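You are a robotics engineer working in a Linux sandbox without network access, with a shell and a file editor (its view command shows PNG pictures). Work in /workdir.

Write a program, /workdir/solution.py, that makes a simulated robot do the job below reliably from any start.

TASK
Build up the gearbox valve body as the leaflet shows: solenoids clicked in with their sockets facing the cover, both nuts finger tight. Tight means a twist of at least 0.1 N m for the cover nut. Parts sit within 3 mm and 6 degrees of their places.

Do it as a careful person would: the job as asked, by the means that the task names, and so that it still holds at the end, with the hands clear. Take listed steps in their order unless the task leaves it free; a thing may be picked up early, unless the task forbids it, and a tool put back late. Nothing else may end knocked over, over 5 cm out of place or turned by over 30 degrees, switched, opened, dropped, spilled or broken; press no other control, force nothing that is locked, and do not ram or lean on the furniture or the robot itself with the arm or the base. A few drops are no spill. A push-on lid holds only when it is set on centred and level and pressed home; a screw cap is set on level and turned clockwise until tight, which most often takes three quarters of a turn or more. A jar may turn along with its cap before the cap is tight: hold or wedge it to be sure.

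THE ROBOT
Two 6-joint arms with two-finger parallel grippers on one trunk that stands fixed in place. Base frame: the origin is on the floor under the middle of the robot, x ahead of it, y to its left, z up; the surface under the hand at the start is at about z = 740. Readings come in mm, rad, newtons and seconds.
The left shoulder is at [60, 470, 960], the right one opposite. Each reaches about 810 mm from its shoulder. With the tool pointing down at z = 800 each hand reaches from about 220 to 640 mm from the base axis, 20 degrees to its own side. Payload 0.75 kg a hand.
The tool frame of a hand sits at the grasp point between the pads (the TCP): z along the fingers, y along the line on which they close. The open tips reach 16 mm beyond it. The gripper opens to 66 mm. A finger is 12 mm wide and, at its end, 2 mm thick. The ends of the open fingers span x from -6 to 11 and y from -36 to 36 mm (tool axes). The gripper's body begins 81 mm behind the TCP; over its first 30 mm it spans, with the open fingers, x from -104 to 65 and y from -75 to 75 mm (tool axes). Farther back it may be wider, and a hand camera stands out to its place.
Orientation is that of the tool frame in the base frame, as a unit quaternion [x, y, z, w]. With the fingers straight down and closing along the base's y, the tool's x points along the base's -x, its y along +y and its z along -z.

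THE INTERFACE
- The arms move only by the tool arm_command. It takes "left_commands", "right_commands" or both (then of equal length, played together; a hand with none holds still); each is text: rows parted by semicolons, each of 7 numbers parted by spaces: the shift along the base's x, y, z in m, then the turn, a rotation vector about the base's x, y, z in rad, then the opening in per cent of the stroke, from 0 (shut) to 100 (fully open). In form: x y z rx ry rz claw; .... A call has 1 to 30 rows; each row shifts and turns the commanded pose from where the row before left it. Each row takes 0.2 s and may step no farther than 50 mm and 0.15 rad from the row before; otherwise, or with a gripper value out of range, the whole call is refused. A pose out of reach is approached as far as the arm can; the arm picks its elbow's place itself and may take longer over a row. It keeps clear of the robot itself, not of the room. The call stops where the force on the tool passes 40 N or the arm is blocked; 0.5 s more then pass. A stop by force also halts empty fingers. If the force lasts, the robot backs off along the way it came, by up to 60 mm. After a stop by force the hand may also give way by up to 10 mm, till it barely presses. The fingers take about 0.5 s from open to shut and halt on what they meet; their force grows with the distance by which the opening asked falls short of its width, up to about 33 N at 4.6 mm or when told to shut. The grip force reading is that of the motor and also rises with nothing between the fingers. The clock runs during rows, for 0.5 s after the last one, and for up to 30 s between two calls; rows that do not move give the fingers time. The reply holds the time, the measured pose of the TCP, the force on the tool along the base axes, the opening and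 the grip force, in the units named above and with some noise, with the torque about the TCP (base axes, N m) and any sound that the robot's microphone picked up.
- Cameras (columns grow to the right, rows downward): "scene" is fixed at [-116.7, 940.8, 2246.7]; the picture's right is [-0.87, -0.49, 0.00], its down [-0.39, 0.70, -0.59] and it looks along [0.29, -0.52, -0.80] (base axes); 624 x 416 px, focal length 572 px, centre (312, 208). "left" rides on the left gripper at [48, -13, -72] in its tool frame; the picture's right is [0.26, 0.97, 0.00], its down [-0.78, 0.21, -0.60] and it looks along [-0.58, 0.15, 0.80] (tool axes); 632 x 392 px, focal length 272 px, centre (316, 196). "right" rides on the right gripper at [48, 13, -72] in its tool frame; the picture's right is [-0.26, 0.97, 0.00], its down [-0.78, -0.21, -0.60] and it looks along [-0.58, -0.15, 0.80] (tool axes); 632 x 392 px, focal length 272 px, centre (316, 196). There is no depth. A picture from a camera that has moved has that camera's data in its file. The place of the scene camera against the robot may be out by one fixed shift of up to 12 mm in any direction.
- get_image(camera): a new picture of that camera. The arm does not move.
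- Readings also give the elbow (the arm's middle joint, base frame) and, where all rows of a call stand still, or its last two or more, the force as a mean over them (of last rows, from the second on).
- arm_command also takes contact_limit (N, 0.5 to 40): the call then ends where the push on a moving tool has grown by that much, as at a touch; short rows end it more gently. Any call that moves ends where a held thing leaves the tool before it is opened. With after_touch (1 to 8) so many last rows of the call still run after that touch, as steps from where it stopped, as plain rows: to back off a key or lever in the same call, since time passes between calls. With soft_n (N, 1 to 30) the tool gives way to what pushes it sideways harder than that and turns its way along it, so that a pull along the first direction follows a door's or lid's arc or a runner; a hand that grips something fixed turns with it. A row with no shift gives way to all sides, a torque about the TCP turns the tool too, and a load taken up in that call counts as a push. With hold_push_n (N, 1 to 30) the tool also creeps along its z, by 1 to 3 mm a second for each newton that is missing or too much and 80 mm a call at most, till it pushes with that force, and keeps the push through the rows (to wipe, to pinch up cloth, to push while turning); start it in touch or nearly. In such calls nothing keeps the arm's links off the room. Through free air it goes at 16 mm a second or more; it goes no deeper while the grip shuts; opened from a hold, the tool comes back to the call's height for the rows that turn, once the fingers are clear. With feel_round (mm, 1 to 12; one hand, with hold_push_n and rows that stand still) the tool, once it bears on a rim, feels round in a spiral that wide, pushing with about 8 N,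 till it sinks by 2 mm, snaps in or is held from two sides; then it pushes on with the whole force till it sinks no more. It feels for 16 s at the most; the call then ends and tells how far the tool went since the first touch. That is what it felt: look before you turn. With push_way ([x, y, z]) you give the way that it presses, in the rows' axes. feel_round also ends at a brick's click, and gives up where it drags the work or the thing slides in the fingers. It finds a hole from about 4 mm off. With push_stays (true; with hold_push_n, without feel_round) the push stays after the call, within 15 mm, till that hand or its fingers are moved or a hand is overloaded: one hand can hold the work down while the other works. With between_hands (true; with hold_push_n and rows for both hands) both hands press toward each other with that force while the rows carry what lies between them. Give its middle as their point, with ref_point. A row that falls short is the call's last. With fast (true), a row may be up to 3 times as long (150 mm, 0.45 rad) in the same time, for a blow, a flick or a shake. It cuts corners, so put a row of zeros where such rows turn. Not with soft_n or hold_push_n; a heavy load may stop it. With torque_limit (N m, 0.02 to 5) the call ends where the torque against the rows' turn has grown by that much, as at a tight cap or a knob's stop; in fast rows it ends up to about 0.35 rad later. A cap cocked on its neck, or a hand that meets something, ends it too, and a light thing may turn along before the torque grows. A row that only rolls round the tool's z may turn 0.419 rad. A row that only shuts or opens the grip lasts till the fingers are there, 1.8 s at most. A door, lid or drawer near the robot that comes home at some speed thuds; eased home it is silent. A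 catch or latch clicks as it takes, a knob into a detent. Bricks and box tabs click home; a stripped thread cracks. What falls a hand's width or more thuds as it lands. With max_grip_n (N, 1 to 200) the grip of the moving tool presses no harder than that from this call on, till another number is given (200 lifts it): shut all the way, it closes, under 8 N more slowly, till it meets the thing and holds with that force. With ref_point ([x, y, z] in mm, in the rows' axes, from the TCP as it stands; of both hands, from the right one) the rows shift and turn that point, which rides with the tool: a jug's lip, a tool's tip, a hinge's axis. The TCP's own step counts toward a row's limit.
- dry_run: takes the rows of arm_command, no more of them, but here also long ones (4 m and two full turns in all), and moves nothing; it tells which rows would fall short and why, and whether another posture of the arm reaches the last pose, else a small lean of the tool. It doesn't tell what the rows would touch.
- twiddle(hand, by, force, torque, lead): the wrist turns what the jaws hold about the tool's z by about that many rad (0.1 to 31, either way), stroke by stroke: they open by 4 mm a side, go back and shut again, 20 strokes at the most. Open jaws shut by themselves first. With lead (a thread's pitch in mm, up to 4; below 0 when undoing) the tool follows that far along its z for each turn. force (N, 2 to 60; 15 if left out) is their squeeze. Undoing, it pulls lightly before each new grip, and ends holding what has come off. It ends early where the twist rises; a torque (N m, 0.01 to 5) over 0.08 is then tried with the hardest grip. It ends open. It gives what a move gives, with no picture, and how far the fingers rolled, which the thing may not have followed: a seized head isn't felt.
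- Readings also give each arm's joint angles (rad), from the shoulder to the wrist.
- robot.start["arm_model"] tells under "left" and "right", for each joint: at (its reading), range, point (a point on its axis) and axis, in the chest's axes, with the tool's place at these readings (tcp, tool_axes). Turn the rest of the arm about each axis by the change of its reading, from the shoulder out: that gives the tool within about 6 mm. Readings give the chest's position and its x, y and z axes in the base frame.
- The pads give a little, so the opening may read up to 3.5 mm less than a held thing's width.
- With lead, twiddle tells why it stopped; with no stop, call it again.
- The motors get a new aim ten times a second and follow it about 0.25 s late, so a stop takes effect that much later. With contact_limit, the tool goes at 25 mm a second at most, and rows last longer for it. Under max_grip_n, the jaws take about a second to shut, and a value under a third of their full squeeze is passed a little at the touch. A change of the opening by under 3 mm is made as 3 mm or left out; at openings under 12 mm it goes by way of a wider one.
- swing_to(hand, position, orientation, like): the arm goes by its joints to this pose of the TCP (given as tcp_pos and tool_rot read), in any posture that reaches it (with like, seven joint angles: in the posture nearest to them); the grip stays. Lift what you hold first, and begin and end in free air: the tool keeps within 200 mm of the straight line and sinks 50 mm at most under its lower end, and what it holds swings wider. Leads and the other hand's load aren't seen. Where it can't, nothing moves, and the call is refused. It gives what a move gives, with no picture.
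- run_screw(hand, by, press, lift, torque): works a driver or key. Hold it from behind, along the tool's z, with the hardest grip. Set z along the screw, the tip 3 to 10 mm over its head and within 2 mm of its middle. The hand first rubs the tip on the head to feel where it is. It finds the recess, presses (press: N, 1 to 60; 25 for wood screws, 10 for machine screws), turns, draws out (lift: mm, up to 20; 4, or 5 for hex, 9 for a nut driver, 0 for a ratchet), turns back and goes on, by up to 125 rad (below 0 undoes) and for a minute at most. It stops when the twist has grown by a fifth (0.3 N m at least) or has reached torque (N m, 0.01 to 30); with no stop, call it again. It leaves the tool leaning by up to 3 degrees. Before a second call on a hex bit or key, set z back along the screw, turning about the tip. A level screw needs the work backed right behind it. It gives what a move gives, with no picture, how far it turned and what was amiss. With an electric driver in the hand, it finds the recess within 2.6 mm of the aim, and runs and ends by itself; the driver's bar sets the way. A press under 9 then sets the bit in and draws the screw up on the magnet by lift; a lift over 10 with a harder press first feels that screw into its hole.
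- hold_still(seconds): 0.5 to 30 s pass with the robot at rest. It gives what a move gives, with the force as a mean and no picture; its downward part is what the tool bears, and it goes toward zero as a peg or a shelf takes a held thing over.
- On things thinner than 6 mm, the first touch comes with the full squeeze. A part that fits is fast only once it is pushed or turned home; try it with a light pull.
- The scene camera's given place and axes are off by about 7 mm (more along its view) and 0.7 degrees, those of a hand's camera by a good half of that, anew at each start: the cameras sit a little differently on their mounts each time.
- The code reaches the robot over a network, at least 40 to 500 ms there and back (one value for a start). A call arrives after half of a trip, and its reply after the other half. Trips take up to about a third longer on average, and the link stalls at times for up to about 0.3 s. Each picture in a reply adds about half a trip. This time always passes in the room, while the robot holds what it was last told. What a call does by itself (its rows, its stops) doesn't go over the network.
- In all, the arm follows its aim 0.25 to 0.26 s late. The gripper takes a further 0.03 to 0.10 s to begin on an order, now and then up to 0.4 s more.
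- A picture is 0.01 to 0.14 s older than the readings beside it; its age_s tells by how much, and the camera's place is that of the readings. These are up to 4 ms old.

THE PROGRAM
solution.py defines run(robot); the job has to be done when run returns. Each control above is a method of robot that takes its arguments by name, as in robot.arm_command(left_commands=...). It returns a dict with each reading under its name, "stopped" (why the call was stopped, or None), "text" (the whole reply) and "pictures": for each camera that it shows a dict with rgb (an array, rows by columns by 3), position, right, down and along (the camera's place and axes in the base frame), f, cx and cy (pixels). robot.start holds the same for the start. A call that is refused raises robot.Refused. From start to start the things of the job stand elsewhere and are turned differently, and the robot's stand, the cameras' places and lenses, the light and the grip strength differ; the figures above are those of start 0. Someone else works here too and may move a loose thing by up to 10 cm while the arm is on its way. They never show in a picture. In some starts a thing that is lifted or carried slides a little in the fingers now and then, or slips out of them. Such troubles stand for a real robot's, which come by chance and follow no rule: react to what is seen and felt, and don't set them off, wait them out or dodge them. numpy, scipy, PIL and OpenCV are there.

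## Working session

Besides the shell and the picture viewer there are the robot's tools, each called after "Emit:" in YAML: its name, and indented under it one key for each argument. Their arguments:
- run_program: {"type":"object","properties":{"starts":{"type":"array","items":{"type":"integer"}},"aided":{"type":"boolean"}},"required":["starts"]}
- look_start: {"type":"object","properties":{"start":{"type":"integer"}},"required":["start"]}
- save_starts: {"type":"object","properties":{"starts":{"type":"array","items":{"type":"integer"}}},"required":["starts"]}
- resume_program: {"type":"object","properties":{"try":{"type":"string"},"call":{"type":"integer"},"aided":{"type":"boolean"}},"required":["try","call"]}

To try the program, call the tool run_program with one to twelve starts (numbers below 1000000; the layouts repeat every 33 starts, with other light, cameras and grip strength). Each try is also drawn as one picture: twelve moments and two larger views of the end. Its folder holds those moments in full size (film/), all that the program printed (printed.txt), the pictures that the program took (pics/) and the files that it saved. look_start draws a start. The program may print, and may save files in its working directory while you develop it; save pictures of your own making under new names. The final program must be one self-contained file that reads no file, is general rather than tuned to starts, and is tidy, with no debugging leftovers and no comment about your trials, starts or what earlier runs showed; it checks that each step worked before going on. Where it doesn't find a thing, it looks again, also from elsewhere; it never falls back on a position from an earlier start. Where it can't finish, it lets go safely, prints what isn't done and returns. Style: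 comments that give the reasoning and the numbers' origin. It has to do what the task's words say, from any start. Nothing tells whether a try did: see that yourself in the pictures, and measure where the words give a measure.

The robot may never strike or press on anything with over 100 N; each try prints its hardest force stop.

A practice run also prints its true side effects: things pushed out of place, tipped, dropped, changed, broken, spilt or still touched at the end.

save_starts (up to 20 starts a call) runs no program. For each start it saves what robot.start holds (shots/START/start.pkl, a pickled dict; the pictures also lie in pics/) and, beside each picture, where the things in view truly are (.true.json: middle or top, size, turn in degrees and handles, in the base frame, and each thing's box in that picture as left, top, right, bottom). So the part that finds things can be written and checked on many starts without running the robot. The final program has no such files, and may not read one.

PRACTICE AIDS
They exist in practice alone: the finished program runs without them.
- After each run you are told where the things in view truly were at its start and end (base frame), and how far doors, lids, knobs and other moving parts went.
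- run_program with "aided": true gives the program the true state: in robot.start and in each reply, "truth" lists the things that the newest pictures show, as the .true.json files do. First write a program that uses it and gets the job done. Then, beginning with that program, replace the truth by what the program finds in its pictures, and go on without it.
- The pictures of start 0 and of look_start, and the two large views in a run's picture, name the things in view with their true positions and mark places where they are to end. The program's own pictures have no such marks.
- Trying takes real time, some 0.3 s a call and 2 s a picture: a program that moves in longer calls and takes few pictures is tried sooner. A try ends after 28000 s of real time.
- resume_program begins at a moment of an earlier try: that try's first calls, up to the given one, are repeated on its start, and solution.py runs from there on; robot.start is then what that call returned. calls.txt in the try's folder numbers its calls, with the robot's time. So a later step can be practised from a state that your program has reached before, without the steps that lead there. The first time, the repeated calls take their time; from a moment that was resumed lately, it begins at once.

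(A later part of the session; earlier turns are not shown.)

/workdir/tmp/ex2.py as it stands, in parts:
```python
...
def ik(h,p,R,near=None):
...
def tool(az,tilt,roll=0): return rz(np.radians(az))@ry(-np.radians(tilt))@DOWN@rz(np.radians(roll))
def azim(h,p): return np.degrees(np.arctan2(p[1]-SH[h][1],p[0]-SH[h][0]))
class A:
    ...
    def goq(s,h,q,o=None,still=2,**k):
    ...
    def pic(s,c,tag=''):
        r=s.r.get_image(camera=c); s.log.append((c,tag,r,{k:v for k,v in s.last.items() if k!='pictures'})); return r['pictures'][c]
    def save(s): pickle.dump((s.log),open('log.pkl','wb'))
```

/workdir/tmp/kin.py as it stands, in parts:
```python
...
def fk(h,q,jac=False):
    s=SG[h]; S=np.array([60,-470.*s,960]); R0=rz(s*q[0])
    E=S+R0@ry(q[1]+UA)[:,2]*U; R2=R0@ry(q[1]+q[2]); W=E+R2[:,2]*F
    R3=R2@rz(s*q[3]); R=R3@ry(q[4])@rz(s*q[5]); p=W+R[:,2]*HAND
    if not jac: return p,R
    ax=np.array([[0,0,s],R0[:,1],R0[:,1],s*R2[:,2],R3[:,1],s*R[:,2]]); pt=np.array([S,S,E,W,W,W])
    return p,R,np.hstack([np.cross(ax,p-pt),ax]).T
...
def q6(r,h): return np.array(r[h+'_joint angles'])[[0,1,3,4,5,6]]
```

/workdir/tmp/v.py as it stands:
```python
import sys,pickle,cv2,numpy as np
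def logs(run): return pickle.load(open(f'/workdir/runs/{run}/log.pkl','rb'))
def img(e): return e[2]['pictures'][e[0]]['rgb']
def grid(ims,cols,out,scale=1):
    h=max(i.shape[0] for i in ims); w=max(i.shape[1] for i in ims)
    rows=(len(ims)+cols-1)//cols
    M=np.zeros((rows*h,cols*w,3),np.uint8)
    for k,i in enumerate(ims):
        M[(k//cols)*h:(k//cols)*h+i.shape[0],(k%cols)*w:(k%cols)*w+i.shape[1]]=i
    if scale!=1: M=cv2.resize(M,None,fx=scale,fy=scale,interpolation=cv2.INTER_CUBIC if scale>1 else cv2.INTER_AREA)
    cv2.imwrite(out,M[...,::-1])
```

View /workdir/tmp/a.png

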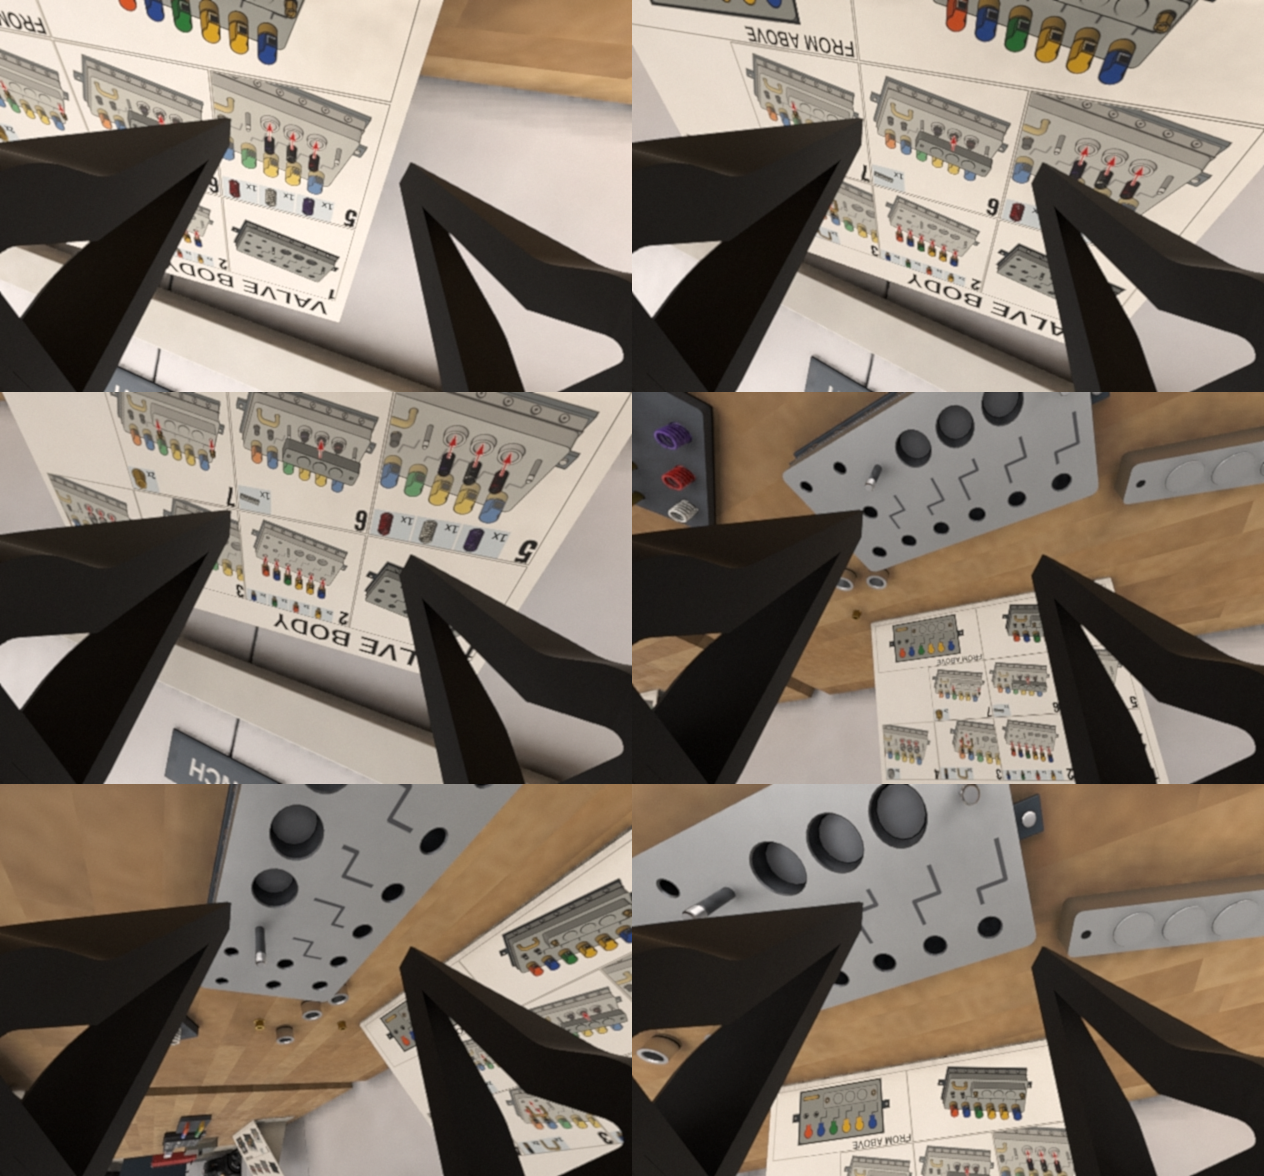

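View /workdir/tmp/b.png

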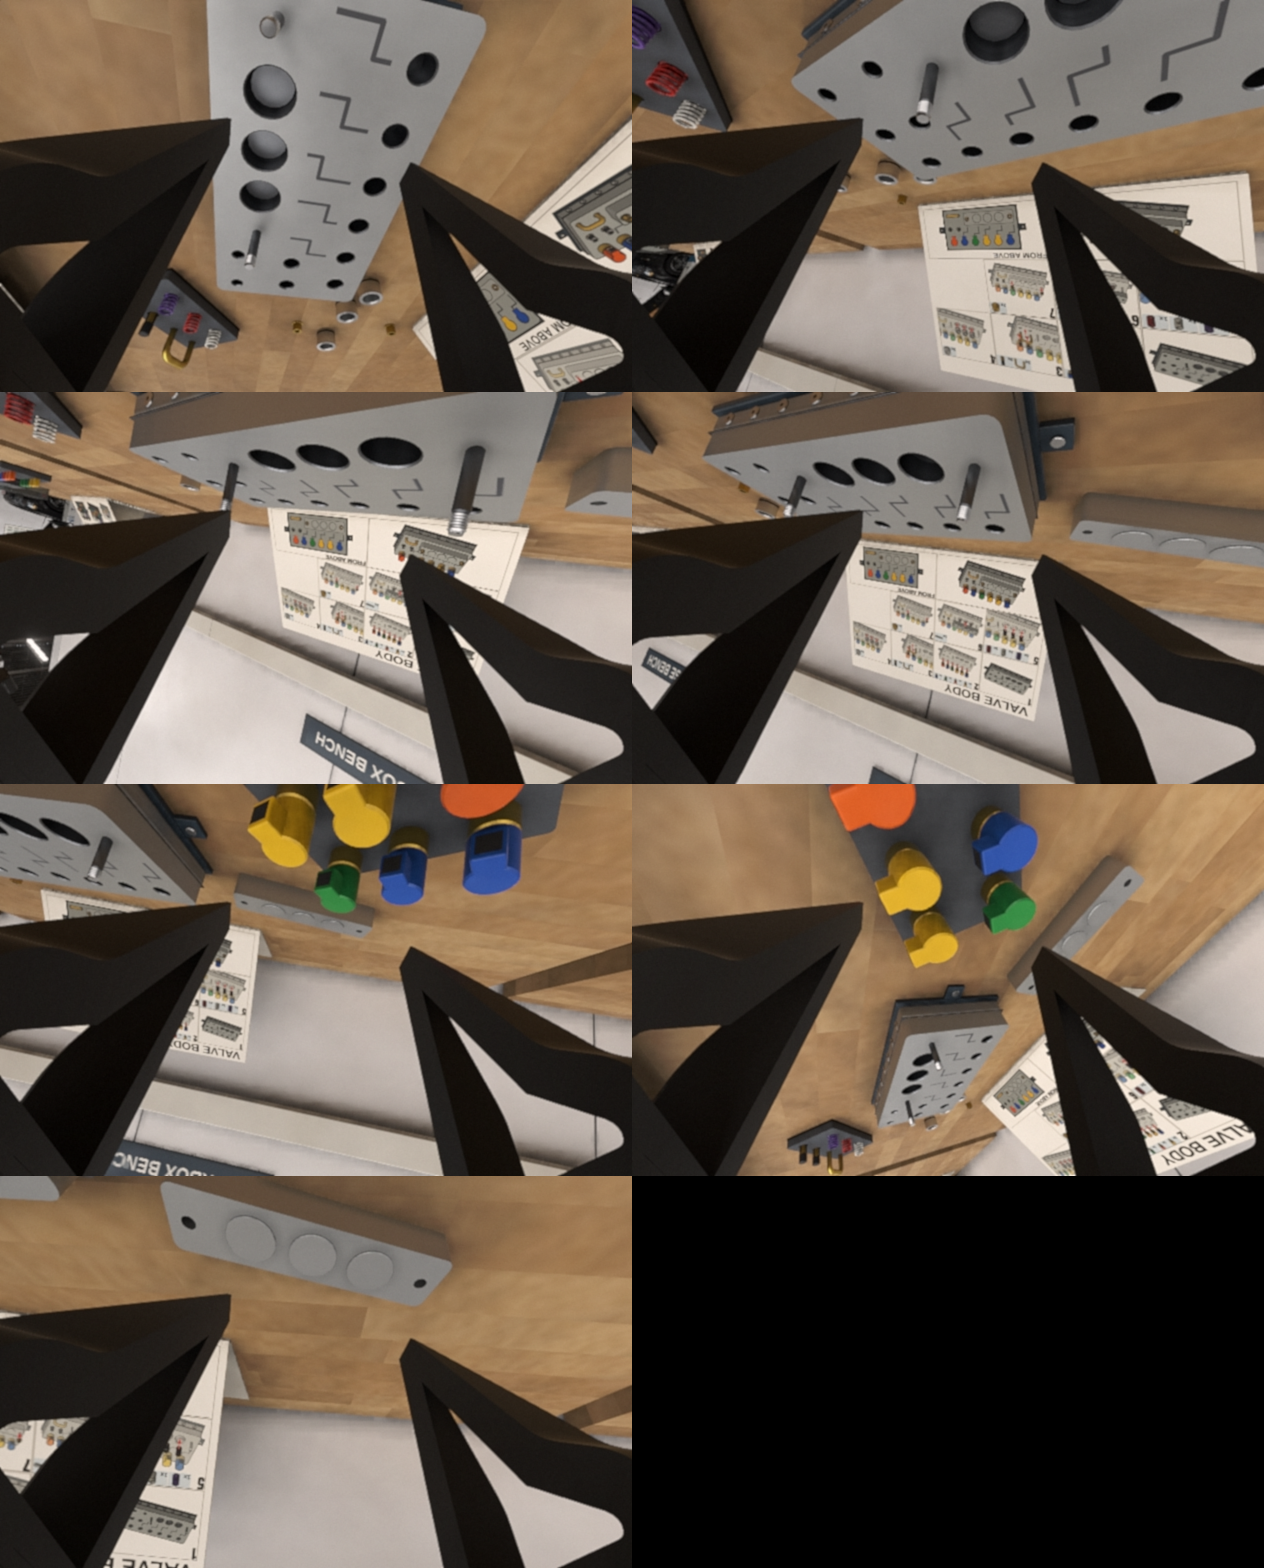

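View /workdir/tmp/c.png

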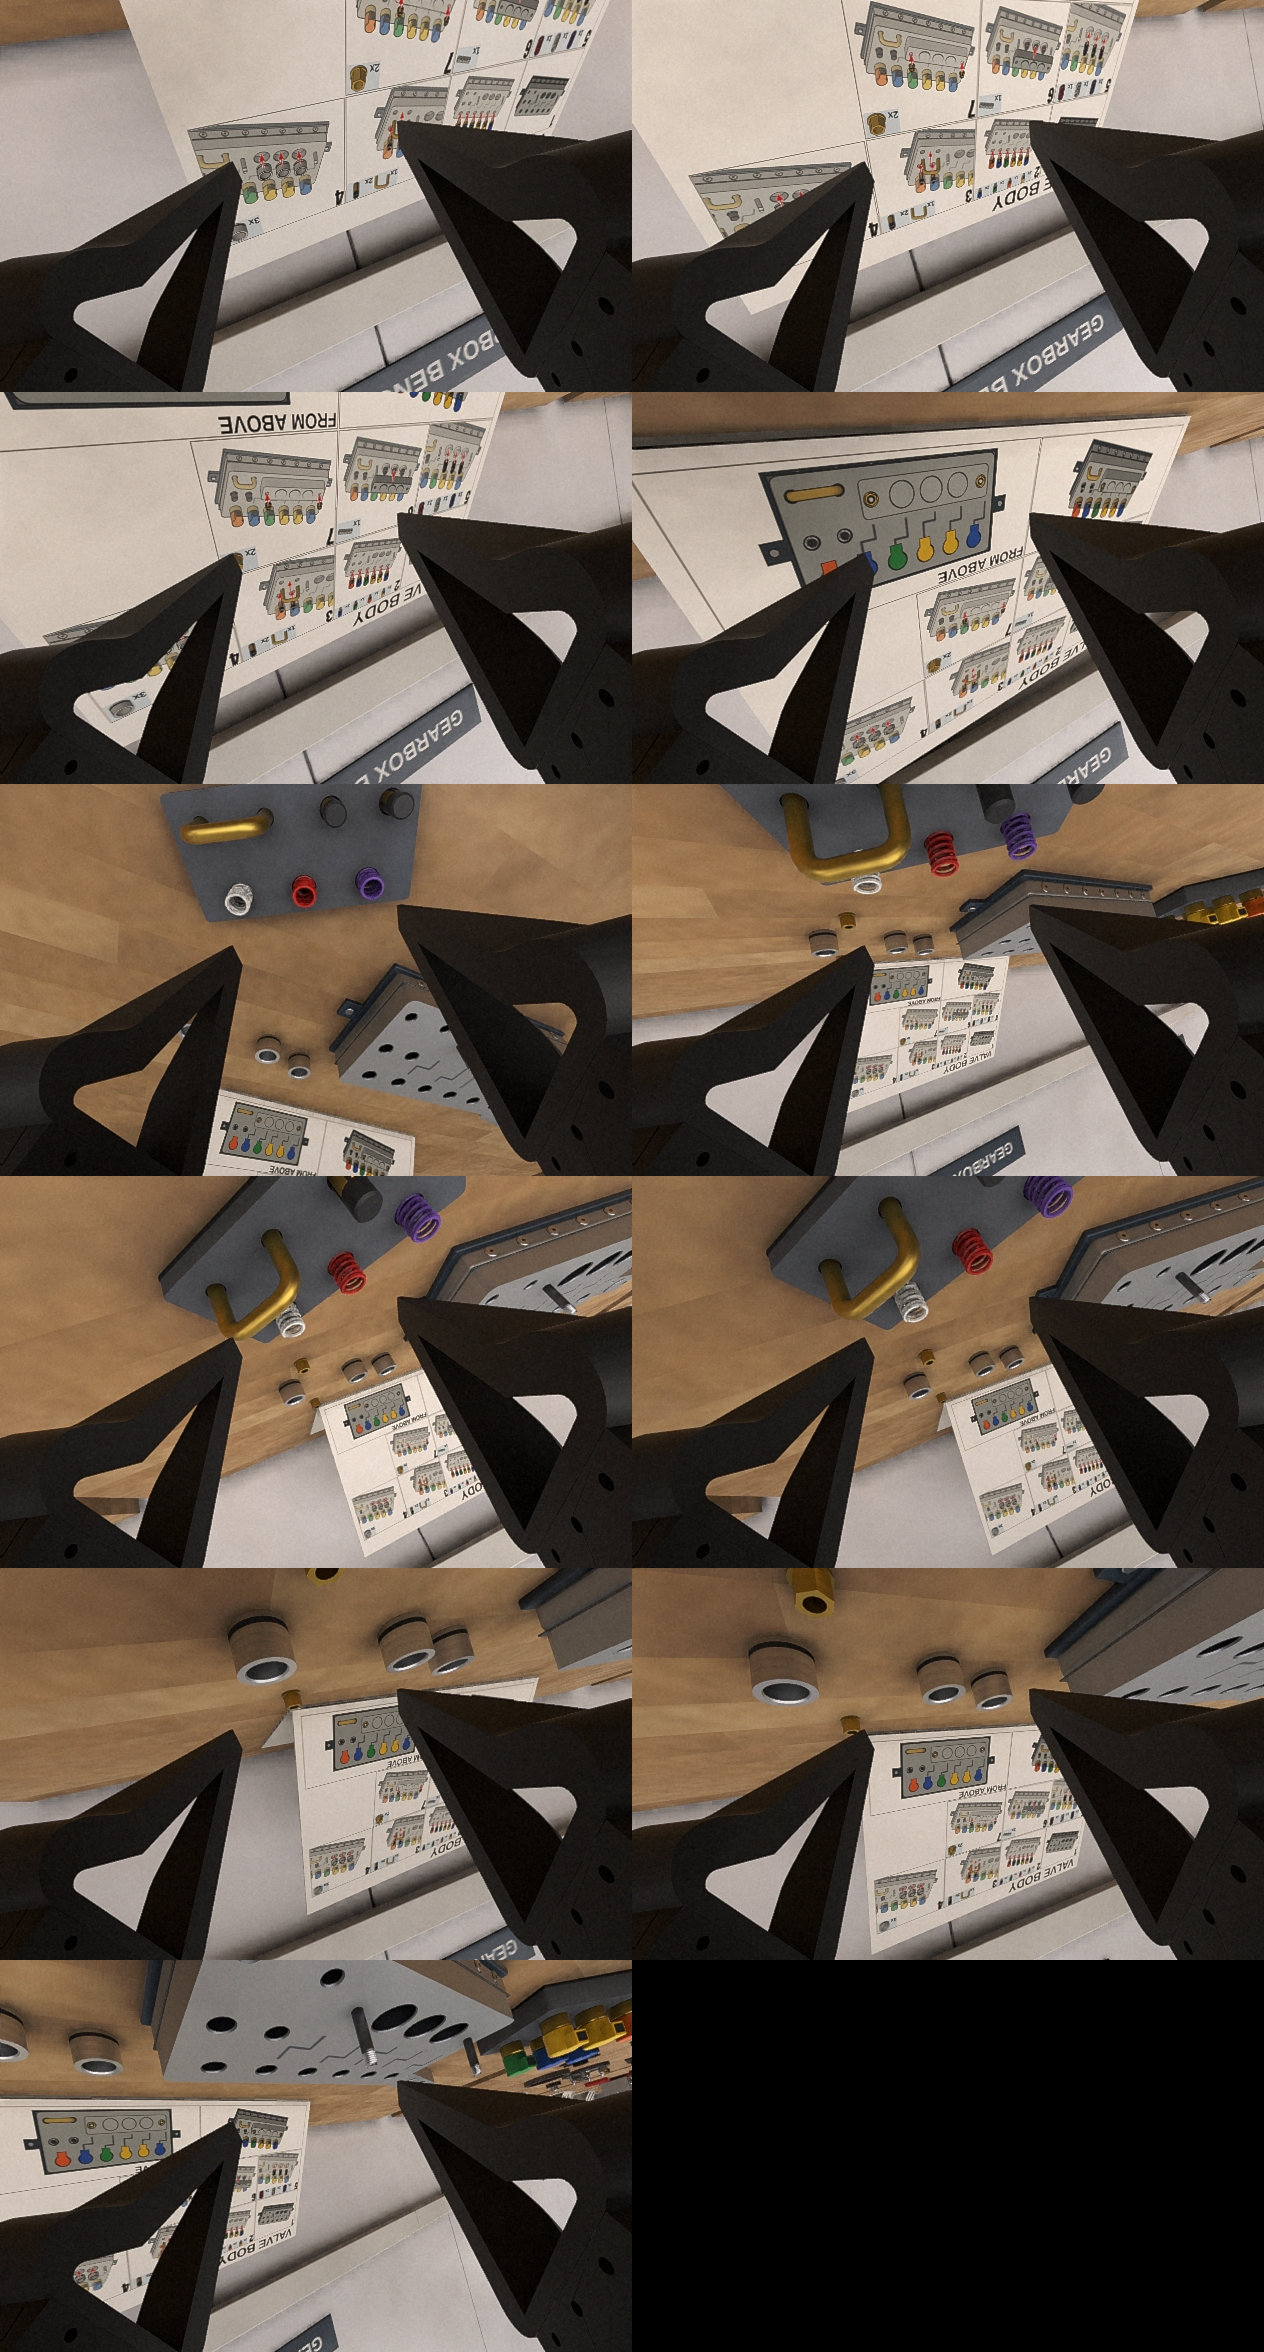

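```bash
cd /workdir; cat tmp/ex2.py > solution.py; cat >> solution.py <<'EOF'

def run(robot):
    a=A(robot); rng=np.random.default_rng(1)
    for h in ('left','right'):
        s=1 if h=='left' else -1
        p=np.array([380,s*250,950.]); R=tool(azim(h,p),0)
        r=robot.swing_to(hand=h,position=p.tolist(),orientation=Rot.from_matrix(R).as_quat().tolist())
        print(r['text'][:60],[l for l in r['text'].split('\n') if not l.startswith(('t:','left_','right_','chest','left joints','right joints'))], r[h+'_tcp_pos'])
        a.last=r; a.qc[h]=ik(h,p,R); a.log.append(('swing',h,r,a.qc[h].copy()))
        for o in (100,70,45,20,0):
            a.goq(h,a.qc[h],o=o,still=3); a.pic(h,'open%d'%o)
        a.goq(h,a.qc[h],o=100,still=3)
        for (x,y,z,t,ro) in [(380,250,900,0,0),(300,400,880,0,30),(500,130,900,0,40),(560,300,900,10,-30),(580,100,900,30,0),(420,300,1000,-20,0)]:
            p=np.array([x,s*y,z*1.]); R=tool(azim(h,p),t,ro*s); q=ik(h,p,R)
            a.goq(h,q,still=4)
            for d in (.04,.03,.02,.01,0,-.01,-.02,-.03,-.04,-.036,-.032,-.028,-.02,-.01,0):
                a.goq(h,q+d*np.array([.3,1,-1,.5,.5,.5]),still=3)
        p=np.array([380,s*250,950.]); R=tool(azim(h,p),0)
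        a.goq(h,ik(h,p+[0,0,30],R),still=3)
        a.goq(h,ik(h,p,R),still=3); print(a.last[h+'_tcp_pos'])
        r=robot.swing_to(hand=h,position=p.tolist(),orientation=Rot.from_matrix(R).as_quat().tolist()); print(r['t']-a.last['t'],r[h+'_tcp_pos'])
        a.log.append(('swing',h,r,a.qc[h].copy()))
    a.save()
EOF
```

```text
(no output)
```

Emit:
run_program:
  starts: [0,7,14]

```text
start 0: the program ran to its end; ended at 315 s after 222 calls; force stops 0; side effects: none; picture: runs/008_start0/film.png
truly, at the start (base frame, mm): accumulator piston middle [607.0, -87.0, 752.0], turned -97.0 degrees; coil spring middle [381.0, -180.0, 762.0], turned -59.0 degrees; accumulator piston middle [589.0, -137.0, 752.0], turned -99.0 degrees; coil spring middle [408.0, -223.0, 762.0], turned -59.0 degrees; accumulator piston middle [580.0, -229.0, 752.0], turned -61.0 degrees; coil spring middle [355.0, -137.0, 762.0], turned -59.0 degrees; oil screen middle [305.0, -151.0, 766.0], turned -59.0 degrees; oil screen middle [326.0, -185.0, 766.0], turned -59.0 degrees; feed pipe middle [361.0, -242.0, 772.0], turned -59.0 degrees; accumulator cover middle [609.0, 335.0, 755.0], turned -104.0 degrees; shift solenoid middle [415.0, 468.0, 781.0], turned -59.0 degrees; shift solenoid middle [442.0, 425.0, 781.0], turned -59.0 degrees; shift solenoid middle [468.0, 383.0, 781.0], turned -59.0 degrees; shift solenoid middle [361.0, 435.0, 781.0], turned -59.0 degrees; shift solenoid middle [387.0, 392.0, 781.0], turned -59.0 degrees; shift solenoid middle [413.0, 349.0, 781.0], turned -59.0 degrees
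truly, at the end (base frame, mm): accumulator piston middle [607.0, -87.0, 752.0], turned -97.0 degrees; coil spring middle [381.0, -180.0, 762.0], turned -59.0 degrees; accumulator piston middle [589.0, -137.0, 752.0], turned -99.0 degrees; coil spring middle [408.0, -223.0, 762.0], turned -59.0 degrees; accumulator piston middle [580.0, -229.0, 752.0], turned -61.0 degrees; coil spring middle [355.0, -137.0, 762.0], turned -59.0 degrees; oil screen middle [305.0, -151.0, 766.0], turned -59.0 degrees; oil screen middle [326.0, -185.0, 766.0], turned -59.0 degrees; feed pipe middle [361.0, -242.0, 772.0], turned -59.0 degrees; accumulator cover middle [609.0, 335.0, 755.0], turned -104.0 degrees; shift solenoid middle [415.0, 468.0, 781.0], turned -59.0 degrees; shift solenoid middle [442.0, 425.0, 781.0], turned -59.0 degrees; shift solenoid middle [468.0, 383.0, 781.0], turned -59.0 degrees; shift solenoid middle [361.0, 435.0, 781.0], turned -59.0 degrees; shift solenoid middle [387.0, 392.0, 781.0], turned -59.0 degrees; shift solenoid middle [413.0, 349.0, 781.0], turned -59.0 degrees
t: 1.4
left_tcp_pos: [378.6, 250.6, 939.4]
left_tool_rot: [0 [] [378.6, 250.6, 939.4]
[379.9, 251.0, 948.2]
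0.8000000000000114 [379.7, 251.1, 948.1]
t: 158.9
left_tcp_pos: [379.7, 251.1, 948.0]
left_tool_rot:  [] [378.9, -249.0, 949.1]
[380.0, -250.9, 949.3]
0.6999999999999886 [380.0, -250.9, 949.3]

start 7: the program ran to its end; ended at 312 s after 222 calls; force stops 0; side effects: none; picture: runs/008_start7/film.png
truly, at the start (base frame, mm): accumulator piston middle [514.0, -257.0, 752.0], turned -97.0 degrees; coil spring middle [402.0, -297.0, 762.0], turned -65.0 degrees; accumulator piston middle [572.0, -229.0, 752.0], turned -76.0 degrees; coil spring middle [422.0, -343.0, 762.0], turned -65.0 degrees; accumulator piston middle [701.0, -271.0, 752.0], turned -69.0 degrees; coil spring middle [381.0, -252.0, 762.0], turned -65.0 degrees; oil screen middle [329.0, -259.0, 766.0], turned -65.0 degrees; oil screen middle [346.0, -296.0, 766.0], turned -65.0 degrees; feed pipe middle [374.0, -356.0, 772.0], turned -65.0 degrees; accumulator cover middle [669.0, 131.0, 755.0], turned -80.0 degrees; shift solenoid middle [474.0, 302.0, 781.0], turned -119.0 degrees; shift solenoid middle [449.0, 258.0, 781.0], turned -119.0 degrees; shift solenoid middle [425.0, 215.0, 781.0], turned -119.0 degrees; shift solenoid middle [418.0, 333.0, 781.0], turned -119.0 degrees; shift solenoid middle [393.0, 289.0, 781.0], turned -119.0 degrees; shift solenoid middle [369.0, 246.0, 781.0], turned -119.0 degrees
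truly, at the end (base frame, mm): accumulator piston middle [514.0, -257.0, 752.0], turned -97.0 degrees; coil spring middle [402.0, -297.0, 762.0], turned -65.0 degrees; accumulator piston middle [572.0, -229.0, 752.0], turned -76.0 degrees; coil spring middle [422.0, -343.0, 762.0], turned -65.0 degrees; accumulator piston middle [701.0, -271.0, 752.0], turned -69.0 degrees; coil spring middle [381.0, -252.0, 762.0], turned -65.0 degrees; oil screen middle [329.0, -259.0, 766.0], turned -65.0 degrees; oil screen middle [346.0, -296.0, 766.0], turned -65.0 degrees; feed pipe middle [374.0, -356.0, 772.0], turned -65.0 degrees; accumulator cover middle [669.0, 131.0, 755.0], turned -80.0 degrees; shift solenoid middle [474.0, 302.0, 781.0], turned -119.0 degrees; shift solenoid middle [449.0, 258.0, 781.0], turned -119.0 degrees; shift solenoid middle [425.0, 215.0, 781.0], turned -119.0 degrees; shift solenoid middle [418.0, 333.0, 781.0], turned -119.0 degrees; shift solenoid middle [393.0, 289.0, 781.0], turned -119.0 degrees; shift solenoid middle [369.0, 246.0, 781.0], turned -119.0 degrees
t: 2.0
left_tcp_pos: [379.0, 249.4, 939.4]
left_tool_rot: [0 [] [379.0, 249.4, 939.4]
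[379.4, 250.6, 948.7]
0.799999999999983 [379.6, 250.5, 948.2]
t: 157.8
left_tcp_pos: [379.6, 250.5, 948.2]
left_tool_rot:  [] [379.8, -251.0, 949.0]
[380.2, -250.7, 948.3]
0.8000000000000114 [379.6, -251.1, 947.8]

start 14: the program ran to its end; ended at 316 s after 222 calls; force stops 0; side effects: none; picture: runs/008_start14/film.png
truly, at the start (base frame, mm): accumulator piston middle [572.0, -104.0, 752.0], turned -123.0 degrees; coil spring middle [453.0, -242.0, 762.0], turned -118.0 degrees; accumulator piston middle [564.0, -202.0, 752.0], turned -112.0 degrees; coil spring middle [430.0, -286.0, 762.0], turned -118.0 degrees; accumulator piston middle [615.0, -299.0, 752.0], turned -74.0 degrees; coil spring middle [476.0, -198.0, 762.0], turned -118.0 degrees; oil screen middle [439.0, -161.0, 766.0], turned -118.0 degrees; oil screen middle [420.0, -197.0, 766.0], turned -118.0 degrees; feed pipe middle [389.0, -256.0, 772.0], turned -118.0 degrees; accumulator cover middle [597.0, 334.0, 755.0], turned -84.0 degrees; shift solenoid middle [420.0, 369.0, 781.0], turned -108.0 degrees; shift solenoid middle [404.0, 321.0, 781.0], turned -108.0 degrees; shift solenoid middle [389.0, 274.0, 781.0], turned -108.0 degrees; shift solenoid middle [359.0, 389.0, 781.0], turned -108.0 degrees; shift solenoid middle [344.0, 341.0, 781.0], turned -108.0 degrees; shift solenoid middle [328.0, 294.0, 781.0], turned -108.0 degrees
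truly, at the end (base frame, mm): accumulator piston middle [572.0, -104.0, 752.0], turned -123.0 degrees; coil spring middle [453.0, -242.0, 762.0], turned -118.0 degrees; accumulator piston middle [564.0, -202.0, 752.0], turned -112.0 degrees; coil spring middle [430.0, -286.0, 762.0], turned -118.0 degrees; accumulator piston middle [615.0, -299.0, 752.0], turned -74.0 degrees; coil spring middle [476.0, -198.0, 762.0], turned -118.0 degrees; oil screen middle [439.0, -161.0, 766.0], turned -118.0 degrees; oil screen middle [420.0, -197.0, 766.0], turned -118.0 degrees; feed pipe middle [389.0, -256.0, 772.0], turned -118.0 degrees; accumulator cover middle [597.0, 334.0, 755.0], turned -84.0 degrees; shift solenoid middle [420.0, 369.0, 781.0], turned -108.0 degrees; shift solenoid middle [404.0, 321.0, 781.0], turned -108.0 degrees; shift solenoid middle [389.0, 274.0, 781.0], turned -108.0 degrees; shift solenoid middle [359.0, 389.0, 781.0], turned -108.0 degrees; shift solenoid middle [344.0, 341.0, 781.0], turned -108.0 degrees; shift solenoid middle [328.0, 294.0, 781.0], turned -108.0 degrees
t: 1.6
left_tcp_pos: [379.6, 250.4, 940.0]
left_tool_rot: [0 [] [379.6, 250.4, 940.0]
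[379.4, 250.8, 948.4]
0.799999999999983 [379.3, 250.8, 948.4]
t: 159.4
left_tcp_pos: [379.3, 250.8, 948.4]
left_tool_rot:  [] [380.1, -251.3, 948.9]
[380.4, -250.2, 949.0]
0.8000000000000114 [380.0, -250.4, 948.3]
```

```bash
cd /workdir/tmp; cat > an7.py <<'EOF'
from kin import *; from v import *
np.set_printoptions(suppress=True,linewidth=200,precision=2)
for run in ('008_start0','008_start7','008_start14'):
  for h in ('left','right'):
    L=[e for e in logs(run) if e[0]=='move' and e[1]==h][6:6+96]
    Q=np.array([q6(e[2],h) for e in L]); C=np.array([e[3] for e in L])
    T=np.array([ (fk(h,q,True)[2]*np.array([.001]*3+[1]*3)[:,None]).T@np.r_[e[2][h+'_wrist_force'],e[2][h+'_moment']] for q,e in zip(Q,L)])
    D=(C-Q).reshape(6,16,6); T=T.reshape(6,16,6)
    d=D-D.mean(1,keepdims=True); t=T-T.mean(1,keepdims=True)
    print(run,h,'K',(d*t).sum((0,1))/(d*d).sum((0,1)),(t*t).sum((0,1))/(d*t).sum((0,1)))
    if run=='008_start0' and h=='left':
        print((D[2]*1000).round(1)); print(T[2].round(2))
    up=D[:,[1,15]].mean(1)*1000; dn=D[:,[7,8,9]].mean(1)*1000
    up[:,2],dn[:,2]=dn[:,2].copy(),up[:,2].copy()
    print(np.c_[(up+dn)/2,(up-dn)/2].round(1))
EOF
python3 an7.py; python3 -c "
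from v import *
r=[e for e in logs('008_start0') if e[0]=='move'][20][2]; print(r['text']); print(r['left_joint angles'])"
```

```text
008_start0 left K [  -9.5     8.09 -159.59  -10.49  111.96   -1.52] [-989.58  146.04 -247.89  -95.22  394.34  -28.36]
[[ -2.1 -10.1  -5.8   2.   -0.5  -0.1]
 [  2.9  -5.1 -14.8   4.    7.5   5.9]
 [ -0.1 -15.1  -6.8  -1.    2.5   0.9]
 [ -1.1 -25.1  -3.8   0.   -1.5  -2.1]
 [ -0.1 -35.1   6.2  -5.   -6.5  -4.1]
 [ -3.1 -40.1  -0.8  -2.   -2.5   1.9]
 [ -3.1 -40.1  -1.8  -2.   -2.5  -1.1]
 [ -2.1 -43.1   5.2  -1.   -7.5  -3.1]
 [ -2.1 -40.1   1.2  -1.   -5.5   2.9]
 [ -3.1 -43.1   6.2  -1.   -6.5   0.9]
 [ -1.9 -39.1  -1.8   1.   -3.5   2.9]
 [ -0.7 -35.1  -8.8   3.    2.5  -4.1]
 [  0.5 -31.1  -0.8   2.   -6.5  -2.1]
 [  2.9 -23.1  -5.8   6.   -2.5   1.9]
 [  3.9 -13.1  -8.8   4.   -2.5   6.9]
 [  3.9 -10.1  -4.8   3.   -4.5   8.9]]
[[-0.01  0.67  1.87  0.03  1.47 -0.01]
 [ 0.07  0.85  1.75 -0.06  1.32  0.  ]
 [ 0.29  0.43  0.54  0.15  0.27 -0.01]
 [ 0.14 -0.08 -1.26  0.12 -1.21  0.06]
 [ 0.35  0.02 -0.9   0.16 -1.02  0.03]
 [ 0.13 -0.48 -2.17  0.07 -1.9   0.02]
 [-0.25 -0.59 -2.33 -0.05 -1.98  0.03]
 [ 0.29 -1.09 -2.38  0.14 -1.76 -0.01]
 [ 0.15 -0.38 -2.27  0.12 -2.01  0.06]
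 [-0.31 -0.36 -2.25 -0.1  -2.    0.02]
 [ 0.39  0.09 -1.38  0.19 -1.36  0.01]
 [ 0.08  0.83 -0.12  0.06 -0.64  0.  ]
 [-0.12  0.89  1.03 -0.11  0.47 -0.01]
 [-0.21  0.3   0.22 -0.11  0.06 -0.01]
 [ 0.21  0.58  1.14  0.02  0.78  0.  ]
 [ 0.16  0.97  2.09  0.01  1.54  0.01]]
[[ -1.1 -15.2  -6.9   1.3  -0.2  -0.8   2.9  13.7   9.2   1.7   6.5   4.8]
 [ -2.5 -10.6  -6.1   1.8   0.5   0.1   1.3   9.    8.1   4.8   4.3   0.3]
 [  0.5 -24.9  -2.8   1.2  -2.5   3.8   2.9  17.3   7.    2.2   4.    3.6]
 [  0.5 -21.2  -7.7  -0.3  -1.7   0.6   1.8  15.4   7.8   3.3   3.    1. ]
 [  0.6 -24.   -9.   -2.9  -0.8   1.8   2.8  17.    6.6   0.4   3.8   2.2]
 [ -0.8 -19.3  -6.1   0.3   0.8   0.5   3.   14.8   7.4   2.7   4.7   4.5]]
008_start0 right K [ -17.76   17.53 -162.19  -12.79  129.88   -1.61] [-418.59   95.25 -234.35  -69.13  443.44  -35.88]
[[ -0.3 -15.2  -8.3  -1.1   0.4   2.1   2.1  12.7   8.8   3.6   3.8   4.4]
 [ -0.5  -8.9  -7.4   1.7   1.8   0.6   2.3   6.8   6.8   2.3   3.6   0.8]
 [  0.1 -25.4  -2.7   2.2  -2.5  -0.3   2.8  15.8   5.2   3.2   2.    4.2]
 [  0.6 -22.3  -6.8  -0.7  -1.2   0.6   3.2  15.    8.2   2.7   3.5   3. ]
 [  1.4 -22.7 -11.2  -3.8  -0.9   2.2   2.   16.7   7.8   3.8   3.4  -0.2]
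 [  0.3 -18.5  -6.6   0.3   1.9  -1.1   3.4  13.6   9.3   2.7   5.2   5.6]]
008_start7 left K [ -32.93   20.03 -168.11   -8.73  117.85   -0.87] [-408.     93.35 -230.02  -85.43  509.79  -75.38]
[[ -0.8 -15.7  -6.2   0.7  -2.6  -1.6   2.6  11.6   7.4   2.3   3.4   2.1]
 [ -0.7 -10.   -6.2   1.8  -0.8   1.1   0.5   7.9   7.9   4.8   2.7  -1.7]
 [  0.6 -22.8  -7.8   0.7  -0.1   1.9   2.3  16.7   8.    2.3   2.7   2. ]
 [ -0.  -22.8  -3.4  -0.7  -4.5   0.9   1.3  15.5   8.5   4.7   3.2   0.7]
 [  1.2 -23.2 -11.9   1.4   1.9   0.6   1.8  16.2   6.2   5.1   2.2  -0.1]
 [ -0.5 -19.3  -5.4   2.    0.3  -0.3   2.7  12.8   7.1   3.    2.2   1.8]]
008_start7 right K [  -8.55   17.14 -148.96  -10.18  127.4    -1.99] [-1414.48    96.4   -225.57   -74.72   518.22   -40.43]
[[  0.9 -14.6  -7.6   0.    0.9   2.2   1.9  11.    8.5   4.    4.3   3.8]
 [ -2.   -8.5  -6.3   4.4  -0.7  -5.3   1.3   6.4   7.3   2.1   4.1   2.3]
 [ -0.1 -24.7  -5.2   0.1  -0.1  -0.5   2.   14.1   5.7   2.4   1.1   2.9]
 [ -0.7 -20.5  -7.6   1.4  -1.4   0.    0.9  16.2  12.3   4.1   5.7   1.1]
 [ -0.2 -23.6  -7.1   2.   -2.5  -1.7   1.7  15.1   5.4   2.    0.1   2.2]
 [ -0.7 -19.5  -5.    1.7   0.3   0.5   2.8  14.    9.    3.3   3.3   3.5]]
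008_start14 left K [ -31.33   14.81 -160.73  -16.54  126.08   -1.55] [-423.82  102.87 -234.41  -61.72  422.81  -35.05]
[[ -0.5 -15.7  -6.4   1.8  -1.2   0.    0.8  12.2   8.2   2.2   4.5   3. ]
 [ -3.   -9.6  -4.8   3.6  -3.5  -1.3   1.3   7.    7.8   2.9   3.3   1.3]
 [  0.4 -23.8  -5.1   1.9  -3.   -0.    1.5  16.7   8.3   3.6   3.5   0.4]
 [ -0.4 -23.   -3.    0.8  -4.5  -1.7   0.2  13.7   5.4   3.8   2.2   0.3]
 [  0.3 -23.7  -8.   -0.6  -3.3  -0.4   1.2  16.7   8.6   4.1   4.3  -1.1]
 [  1.6 -18.5  -5.6  -0.7  -0.8   0.9   2.1  11.    4.9   4.7   1.4   2.6]]
008_start14 right K [  -3.12   11.15 -143.26   -2.47  116.95   -3.65] [-3300.69   139.27  -225.05  -379.91   378.37   -19.02]
[[ -1.5 -18.3  -4.3   1.7  -3.8  -0.5   2.3  12.2   8.8   3.3   5.6   3.5]
 [ -1.   -9.2  -7.2   1.7   1.5  -1.1   3.3   7.1   7.9   3.3   3.9   0.5]
 [  1.  -25.4  -3.1  -0.2  -3.9   0.4   3.4  15.8   6.3   1.2   2.9   2.5]
 [ -0.1 -21.2  -7.4  -0.1  -0.1  -0.8   2.8  15.4   9.5   1.6   5.9   1.9]
 [ -0.6 -24.9  -7.2   3.9  -2.2  -1.6   2.   15.4   7.8   2.6   3.8   3.1]
 [  0.4 -20.8  -4.1  -0.6  -1.    0.8   3.3  13.3   7.4   1.1   2.6   2.2]]
t: 33.0
left_tcp_pos: [377.5, 256.3, 896.8]
left_tool_rot: [0.299, 0.954, 0.006, -0.004]
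left_wrist_force: [-3.4, 2.5, 0.0]
left_mean force: [-2.98, 2.53, -0.61]
left_moment: [-0.07, -0.16, -0.04]
left_opening: 65.6
left_gripper_force: 0.0
left_joint angles: [0.597, 0.213, 0.0, 1.859, -0.01, 1.08, -0.005]
left_elbow: [161.1, 401.8, 1241.1]
right_tcp_pos: [307.9, -173.2, 1094.1]
right_tool_rot: [-0.002, 1.0, -0.007, -0.004]
right_wrist_force: [-0.1, -0.3, 0.3]
right_mean force: [0.39, 0.73, 1.06]
right_moment: [-0.12, 0.03, 0.0]
right_opening: 66.0
right_gripper_force: 0.1
right_joint angles: [0.874, 0.113, 0.0, 1.316, -0.002, 1.728, 0.869]
right_elbow: [120.0, -398.8, 1251.0]
left joints allow a turn about the tool's z of: [2.967, -2.967]
chest position: [0.0, -0.0, 960.0]
chest axes: [[1.0, 0.0, 0.0], [0.0, 1.0, 0.0], [0.0, 0.0, 1.0]]
[0.597, 0.213, 0.0, 1.859, -0.01, 1.08, -0.005]
```

```bash
cd /workdir/tmp; sed -i "s/Q=np.array(\[q6(e\[2\],h) for e in L\])/Q=np.array([ik(h,np.array(e[2][h+'_tcp_pos']),Rot.from_quat(e[2][h+'_tool_rot']).as_matrix(),e[3]) for e in L])/" an7.py; python3 an7.py | head -70; python3 -c "
from v import *
e=[e for e in logs('008_start0') if e[0]=='left'][0]; p=e[2]['pictures']['left']; print({k:v for k,v in p.items() if k!='rgb'}); print(e[2].keys(), e[2]['text'])"
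```

```text
008_start0 left K [ -10.57    8.55 -152.12   -8.59  104.38   -1.75] [-844.78  140.79 -246.46 -110.45  416.77  -21.32]
[[ -1.  -12.   -5.8   0.3  -0.1  -1.7]
 [  3.7  -4.8 -17.2   4.2   7.8   5.4]
 [  0.7 -14.8  -7.2  -0.8   2.8   0.4]
 [ -2.  -26.   -1.7   0.4  -2.4  -2.1]
 [ -0.7 -36.5   8.9  -6.4  -9.6  -2.6]
 [ -2.5 -40.8  -1.3  -3.2  -2.    0. ]
 [ -3.  -39.5  -3.8  -2.2   0.3  -3.1]
 [ -2.2 -43.3   6.1  -1.1  -6.6  -4.9]
 [ -2.2 -39.1  -2.9  -2.   -0.5   2.5]
 [ -2.8 -43.1   4.3  -1.1  -4.5  -0.7]
 [ -1.5 -38.   -3.2   0.9  -0.2   1.3]
 [  0.  -34.8  -9.4   2.9   2.8  -3.6]
 [  1.1 -31.5  -1.    0.9  -7.   -2.3]
 [  2.5 -23.2  -5.7   6.7  -2.6   0.5]
 [  4.5 -12.2 -11.1   3.6   0.6   5.4]
 [  3.5 -10.   -6.2   2.5  -1.7   7.1]]
[[-0.01  0.68  1.87  0.03  1.47 -0.01]
 [ 0.07  0.85  1.76 -0.06  1.32  0.  ]
 [ 0.28  0.43  0.54  0.15  0.27 -0.01]
 [ 0.13 -0.08 -1.26  0.12 -1.21  0.06]
 [ 0.35  0.02 -0.9   0.16 -1.02  0.03]
 [ 0.13 -0.48 -2.17  0.07 -1.9   0.02]
 [-0.25 -0.59 -2.33 -0.05 -1.98  0.03]
 [ 0.29 -1.09 -2.38  0.14 -1.76 -0.01]
 [ 0.14 -0.38 -2.28  0.12 -2.01  0.06]
 [-0.31 -0.36 -2.26 -0.1  -2.    0.02]
 [ 0.39  0.1  -1.38  0.19 -1.36  0.01]
 [ 0.08  0.83 -0.12  0.07 -0.64  0.  ]
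 [-0.12  0.89  1.03 -0.11  0.47 -0.01]
 [-0.21  0.3   0.22 -0.11  0.06 -0.01]
 [ 0.21  0.58  1.14  0.02  0.78  0.  ]
 [ 0.16  0.97  2.09  0.01  1.54  0.01]]
[[ -1.2 -15.5  -7.7   1.3   0.7  -2.    2.9  13.4   9.    1.8   6.    4.5]
 [ -2.4 -10.3  -6.7   1.7   2.3   0.3   1.6   8.7   7.8   4.6   4.3   1.6]
 [  0.6 -24.6  -4.6   1.   -0.4   2.6   3.   17.2   7.1   2.4   3.5   3.6]
 [  0.4 -21.2  -7.7   0.2  -0.9  -0.8   2.1  15.7   7.2   2.9   3.1   0.8]
 [  0.6 -23.5 -10.   -2.1   0.3   0.4   2.4  16.7   6.9   1.6   3.9   1.9]
 [ -0.7 -18.9  -6.7  -0.6   2.3   0.1   2.8  14.    6.9   2.7   3.6   4.3]]
008_start0 right K [ -16.59   17.94 -157.2   -11.63  111.64   -1.36] [-453.06   94.07 -237.06  -66.2   470.34  -40.16]
[[  0.2 -15.2  -8.2  -0.9   1.9   2.2   2.   12.5   9.2   4.5   3.9   3.6]
 [ -0.3  -8.8  -7.3   1.6   2.5   0.2   2.7   6.7   7.1   2.3   4.3   0.6]
 [ -0.1 -24.8  -4.6   1.4  -0.6  -0.7   2.5  15.3   5.4   2.9   2.1   3.4]
 [  0.  -22.4  -6.2  -0.   -1.3  -0.8   3.1  14.7   7.3   3.4   3.    2.5]
 [  1.5 -22.3 -11.7  -4.5   0.7   2.    2.3  16.3   6.9   3.3   2.4  -0.9]
 [  0.1 -18.4  -7.6   1.3   2.9  -2.3   3.6  14.    8.4   2.9   4.5   5.3]]
008_start7 left K [ -26.97   20.18 -169.6    -8.13  127.12   -0.81] [-518.08   90.3  -225.31  -87.32  503.36  -66.48]
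[[ -0.9 -15.2  -6.9   1.4  -1.2  -3.3   2.5  11.6   7.5   2.8   3.7   2. ]
 [ -0.2 -10.6  -6.2   0.9   0.1   1.5   0.3   8.    8.1   4.7   3.3  -2.8]
 [  0.1 -23.   -8.5   0.1   1.    0.8   2.4  16.9   8.2   2.2   2.8   2.2]
 [  0.  -23.2  -4.    0.1  -3.4   0.3   1.   15.8   8.7   4.6   3.7  -0.3]
 [  0.5 -22.6 -12.5   1.6   2.6  -0.6   1.9  16.1   6.8   5.5   1.7  -0.4]
 [ -0.3 -19.1  -6.2   1.    1.   -2.4   2.8  12.3   6.1   2.4   1.9   1.1]]
008_start7 right K [ -11.87   17.   -147.03   -9.61  114.04   -1.99] [-999.07   95.5  -226.77  -77.16  522.14  -36.07]
[[  0.8 -15.1  -7.7   0.2   0.9   1.    2.1  11.6   8.8   3.4   4.6   3.6]
 [ -1.4  -9.3  -5.9   3.7  -0.1  -4.6   1.9   6.7   7.1   1.8   3.2   2.5]
 [ -0.2 -24.5  -5.   -0.3   0.5  -0.8   1.7  15.    6.9   2.6   2.8   2.8]
 [ -0.3 -20.   -8.8   2.3   0.4  -0.9   1.2  16.2  11.8   3.9   4.7   0.2]
 [ -0.6 -23.5  -8.7   2.6  -0.2  -3.3   1.6  14.8   4.8   1.9  -0.3   2.1]
 [ -1.1 -19.6  -4.3   2.2  -0.1  -0.2   2.9  13.4   7.8   3.1   2.8   3.7]]
008_start14 left K [ -38.57   14.84 -156.8   -15.75  124.08   -1.57] [-407.09  103.55 -237.71  -63.03  422.65  -34.3 ]
[[ -0.8 -15.9  -6.5   2.   -0.2  -1.1   0.5  11.5   7.5   2.5   4.    2.6]
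 [ -2.3  -9.5  -4.8   2.7  -2.7  -1.7   0.8   6.9   6.7   3.1   2.4   1. ]
 [  0.7 -24.4  -4.6   1.   -2.9   0.4   1.5  16.7   8.4   2.3   3.7   2.2]
 [ -0.6 -22.3  -4.    1.2  -3.1  -2.1   0.6  13.7   5.4   3.1   2.6   1.2]
 [  0.4 -23.   -9.4  -0.3  -1.1  -1.4   0.9  16.3   8.8   4.6   4.5  -1.7]
 [  1.9 -18.   -6.4  -0.5   1.6   1.1   2.4  10.9   5.    4.4   1.9   2.5]]
008_start14 right K [   2.04   10.98 -137.31   -2.62  109.95   -3.25] [5321.92  138.96 -226.08 -366.78  387.96  -19.3 ]
[[ -0.9 -17.8  -4.9   1.7  -2.1  -1.5   2.7  12.4   8.9   2.6   5.7   3.6]
 [ -0.5  -9.4  -6.9   0.1   2.   -0.6   2.9   7.    8.    2.7   3.7   0.3]
{'position': array([ 331.6,  265.9, 1012.3]), 'right': array([0.3362, 0.9418, 0.0067]), 'down': array([ 0.7704, -0.279 ,  0.5733]), 'along': array([ 0.5417, -0.1876, -0.8193]), 'f': 271.8, 'cx': 316.0, 'cy': 196.0, 'age_s': 0.072}
dict_keys(['stopped', 'text', 'taken', 'pictures']) taken
```

```bash
cd /workdir; cat tmp/ex2.py > solution.py; cat >> solution.py <<'EOF'

def run(robot):
    a=A(robot); h='left'
    p=np.array([500,130,900.]); R=tool(azim(h,p),0,40)
    r=robot.swing_to(hand=h,position=p.tolist(),orientation=Rot.from_matrix(R).as_quat().tolist())
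    a.last=r; q=a.qc[h]=ik(h,p,R)
    for i in range(8): a.goq(h,q,still=0)
    for j,st in ((0,.001),(1,.003),(2,.002),(4,.002),(3,.002)):
        for d in [1]*16+[-1]*20+[1]*4:
            q=q+np.eye(6)[j]*d*st; a.goq(h,q,still=1)
    a.save()
EOF
```

```text
(no output)
```

Emit:
run_program:
  starts: [0]

```text
start 0: the program ran to its end; ended at 208 s after 209 calls; force stops 0; side effects: none; picture: runs/009_start0/film.png
truly, at the start (base frame, mm): accumulator piston middle [607.0, -87.0, 752.0], turned -97.0 degrees; coil spring middle [381.0, -180.0, 762.0], turned -59.0 degrees; accumulator piston middle [589.0, -137.0, 752.0], turned -99.0 degrees; coil spring middle [408.0, -223.0, 762.0], turned -59.0 degrees; accumulator piston middle [580.0, -229.0, 752.0], turned -61.0 degrees; coil spring middle [355.0, -137.0, 762.0], turned -59.0 degrees; oil screen middle [305.0, -151.0, 766.0], turned -59.0 degrees; oil screen middle [326.0, -185.0, 766.0], turned -59.0 degrees; feed pipe middle [361.0, -242.0, 772.0], turned -59.0 degrees; accumulator cover middle [609.0, 335.0, 755.0], turned -104.0 degrees; shift solenoid middle [415.0, 468.0, 781.0], turned -59.0 degrees; shift solenoid middle [442.0, 425.0, 781.0], turned -59.0 degrees; shift solenoid middle [468.0, 383.0, 781.0], turned -59.0 degrees; shift solenoid middle [361.0, 435.0, 781.0], turned -59.0 degrees; shift solenoid middle [387.0, 392.0, 781.0], turned -59.0 degrees; shift solenoid middle [413.0, 349.0, 781.0], turned -59.0 degrees
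truly, at the end (base frame, mm): accumulator piston middle [607.0, -87.0, 752.0], turned -97.0 degrees; coil spring middle [381.0, -180.0, 762.0], turned -59.0 degrees; accumulator piston middle [589.0, -137.0, 752.0], turned -99.0 degrees; coil spring middle [408.0, -223.0, 762.0], turned -59.0 degrees; accumulator piston middle [580.0, -229.0, 752.0], turned -61.0 degrees; coil spring middle [355.0, -137.0, 762.0], turned -59.0 degrees; oil screen middle [305.0, -151.0, 766.0], turned -59.0 degrees; oil screen middle [326.0, -185.0, 766.0], turned -59.0 degrees; feed pipe middle [361.0, -242.0, 772.0], turned -59.0 degrees; accumulator cover middle [609.0, 335.0, 755.0], turned -104.0 degrees; shift solenoid middle [415.0, 468.0, 781.0], turned -59.0 degrees; shift solenoid middle [442.0, 425.0, 781.0], turned -59.0 degrees; shift solenoid middle [468.0, 383.0, 781.0], turned -59.0 degrees; shift solenoid middle [361.0, 435.0, 781.0], turned -59.0 degrees; shift solenoid middle [387.0, 392.0, 781.0], turned -59.0 degrees; shift solenoid middle [413.0, 349.0, 781.0], turned -59.0 degrees
```

```bash
cd /workdir/tmp; cat > an8.py <<'EOF'
from kin import *; from v import *
import matplotlib; matplotlib.use('Agg'); import matplotlib.pyplot as plt
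h='left'; L=logs('009_start0')
Q=np.array([ik(h,np.array(e[2][h+'_tcp_pos']),Rot.from_quat(e[2][h+'_tool_rot']).as_matrix(),e[3]) for e in L]); C=np.array([e[3] for e in L]); Q2=np.array([q6(e[2],h) for e in L])
fig,ax=plt.subplots(7,1,figsize=(13,14))
for j in range(6): ax[j].plot((C[:,j]-C[0,j])*1e3,'k'); ax[j].plot((Q[:,j]-C[0,j])*1e3,'.-'); ax[j].plot((Q2[:,j]-C[0,j])*1e3,'.-',lw=.5); ax[j].grid()
ax[6].plot([e[2]['left_wrist_force'] for e in L]); plt.tight_layout(); plt.savefig('a.png',dpi=80)
EOF
python3 an8.py
```

```text
Traceback (most recent call last):
  File "/workdir/tmp/an8.py", line 2, in <module>
    import matplotlib; matplotlib.use('Agg'); import matplotlib.pyplot as plt
    ^^^^^^^^^^^^^^^^^
ModuleNotFoundError: No module named 'matplotlib'
```

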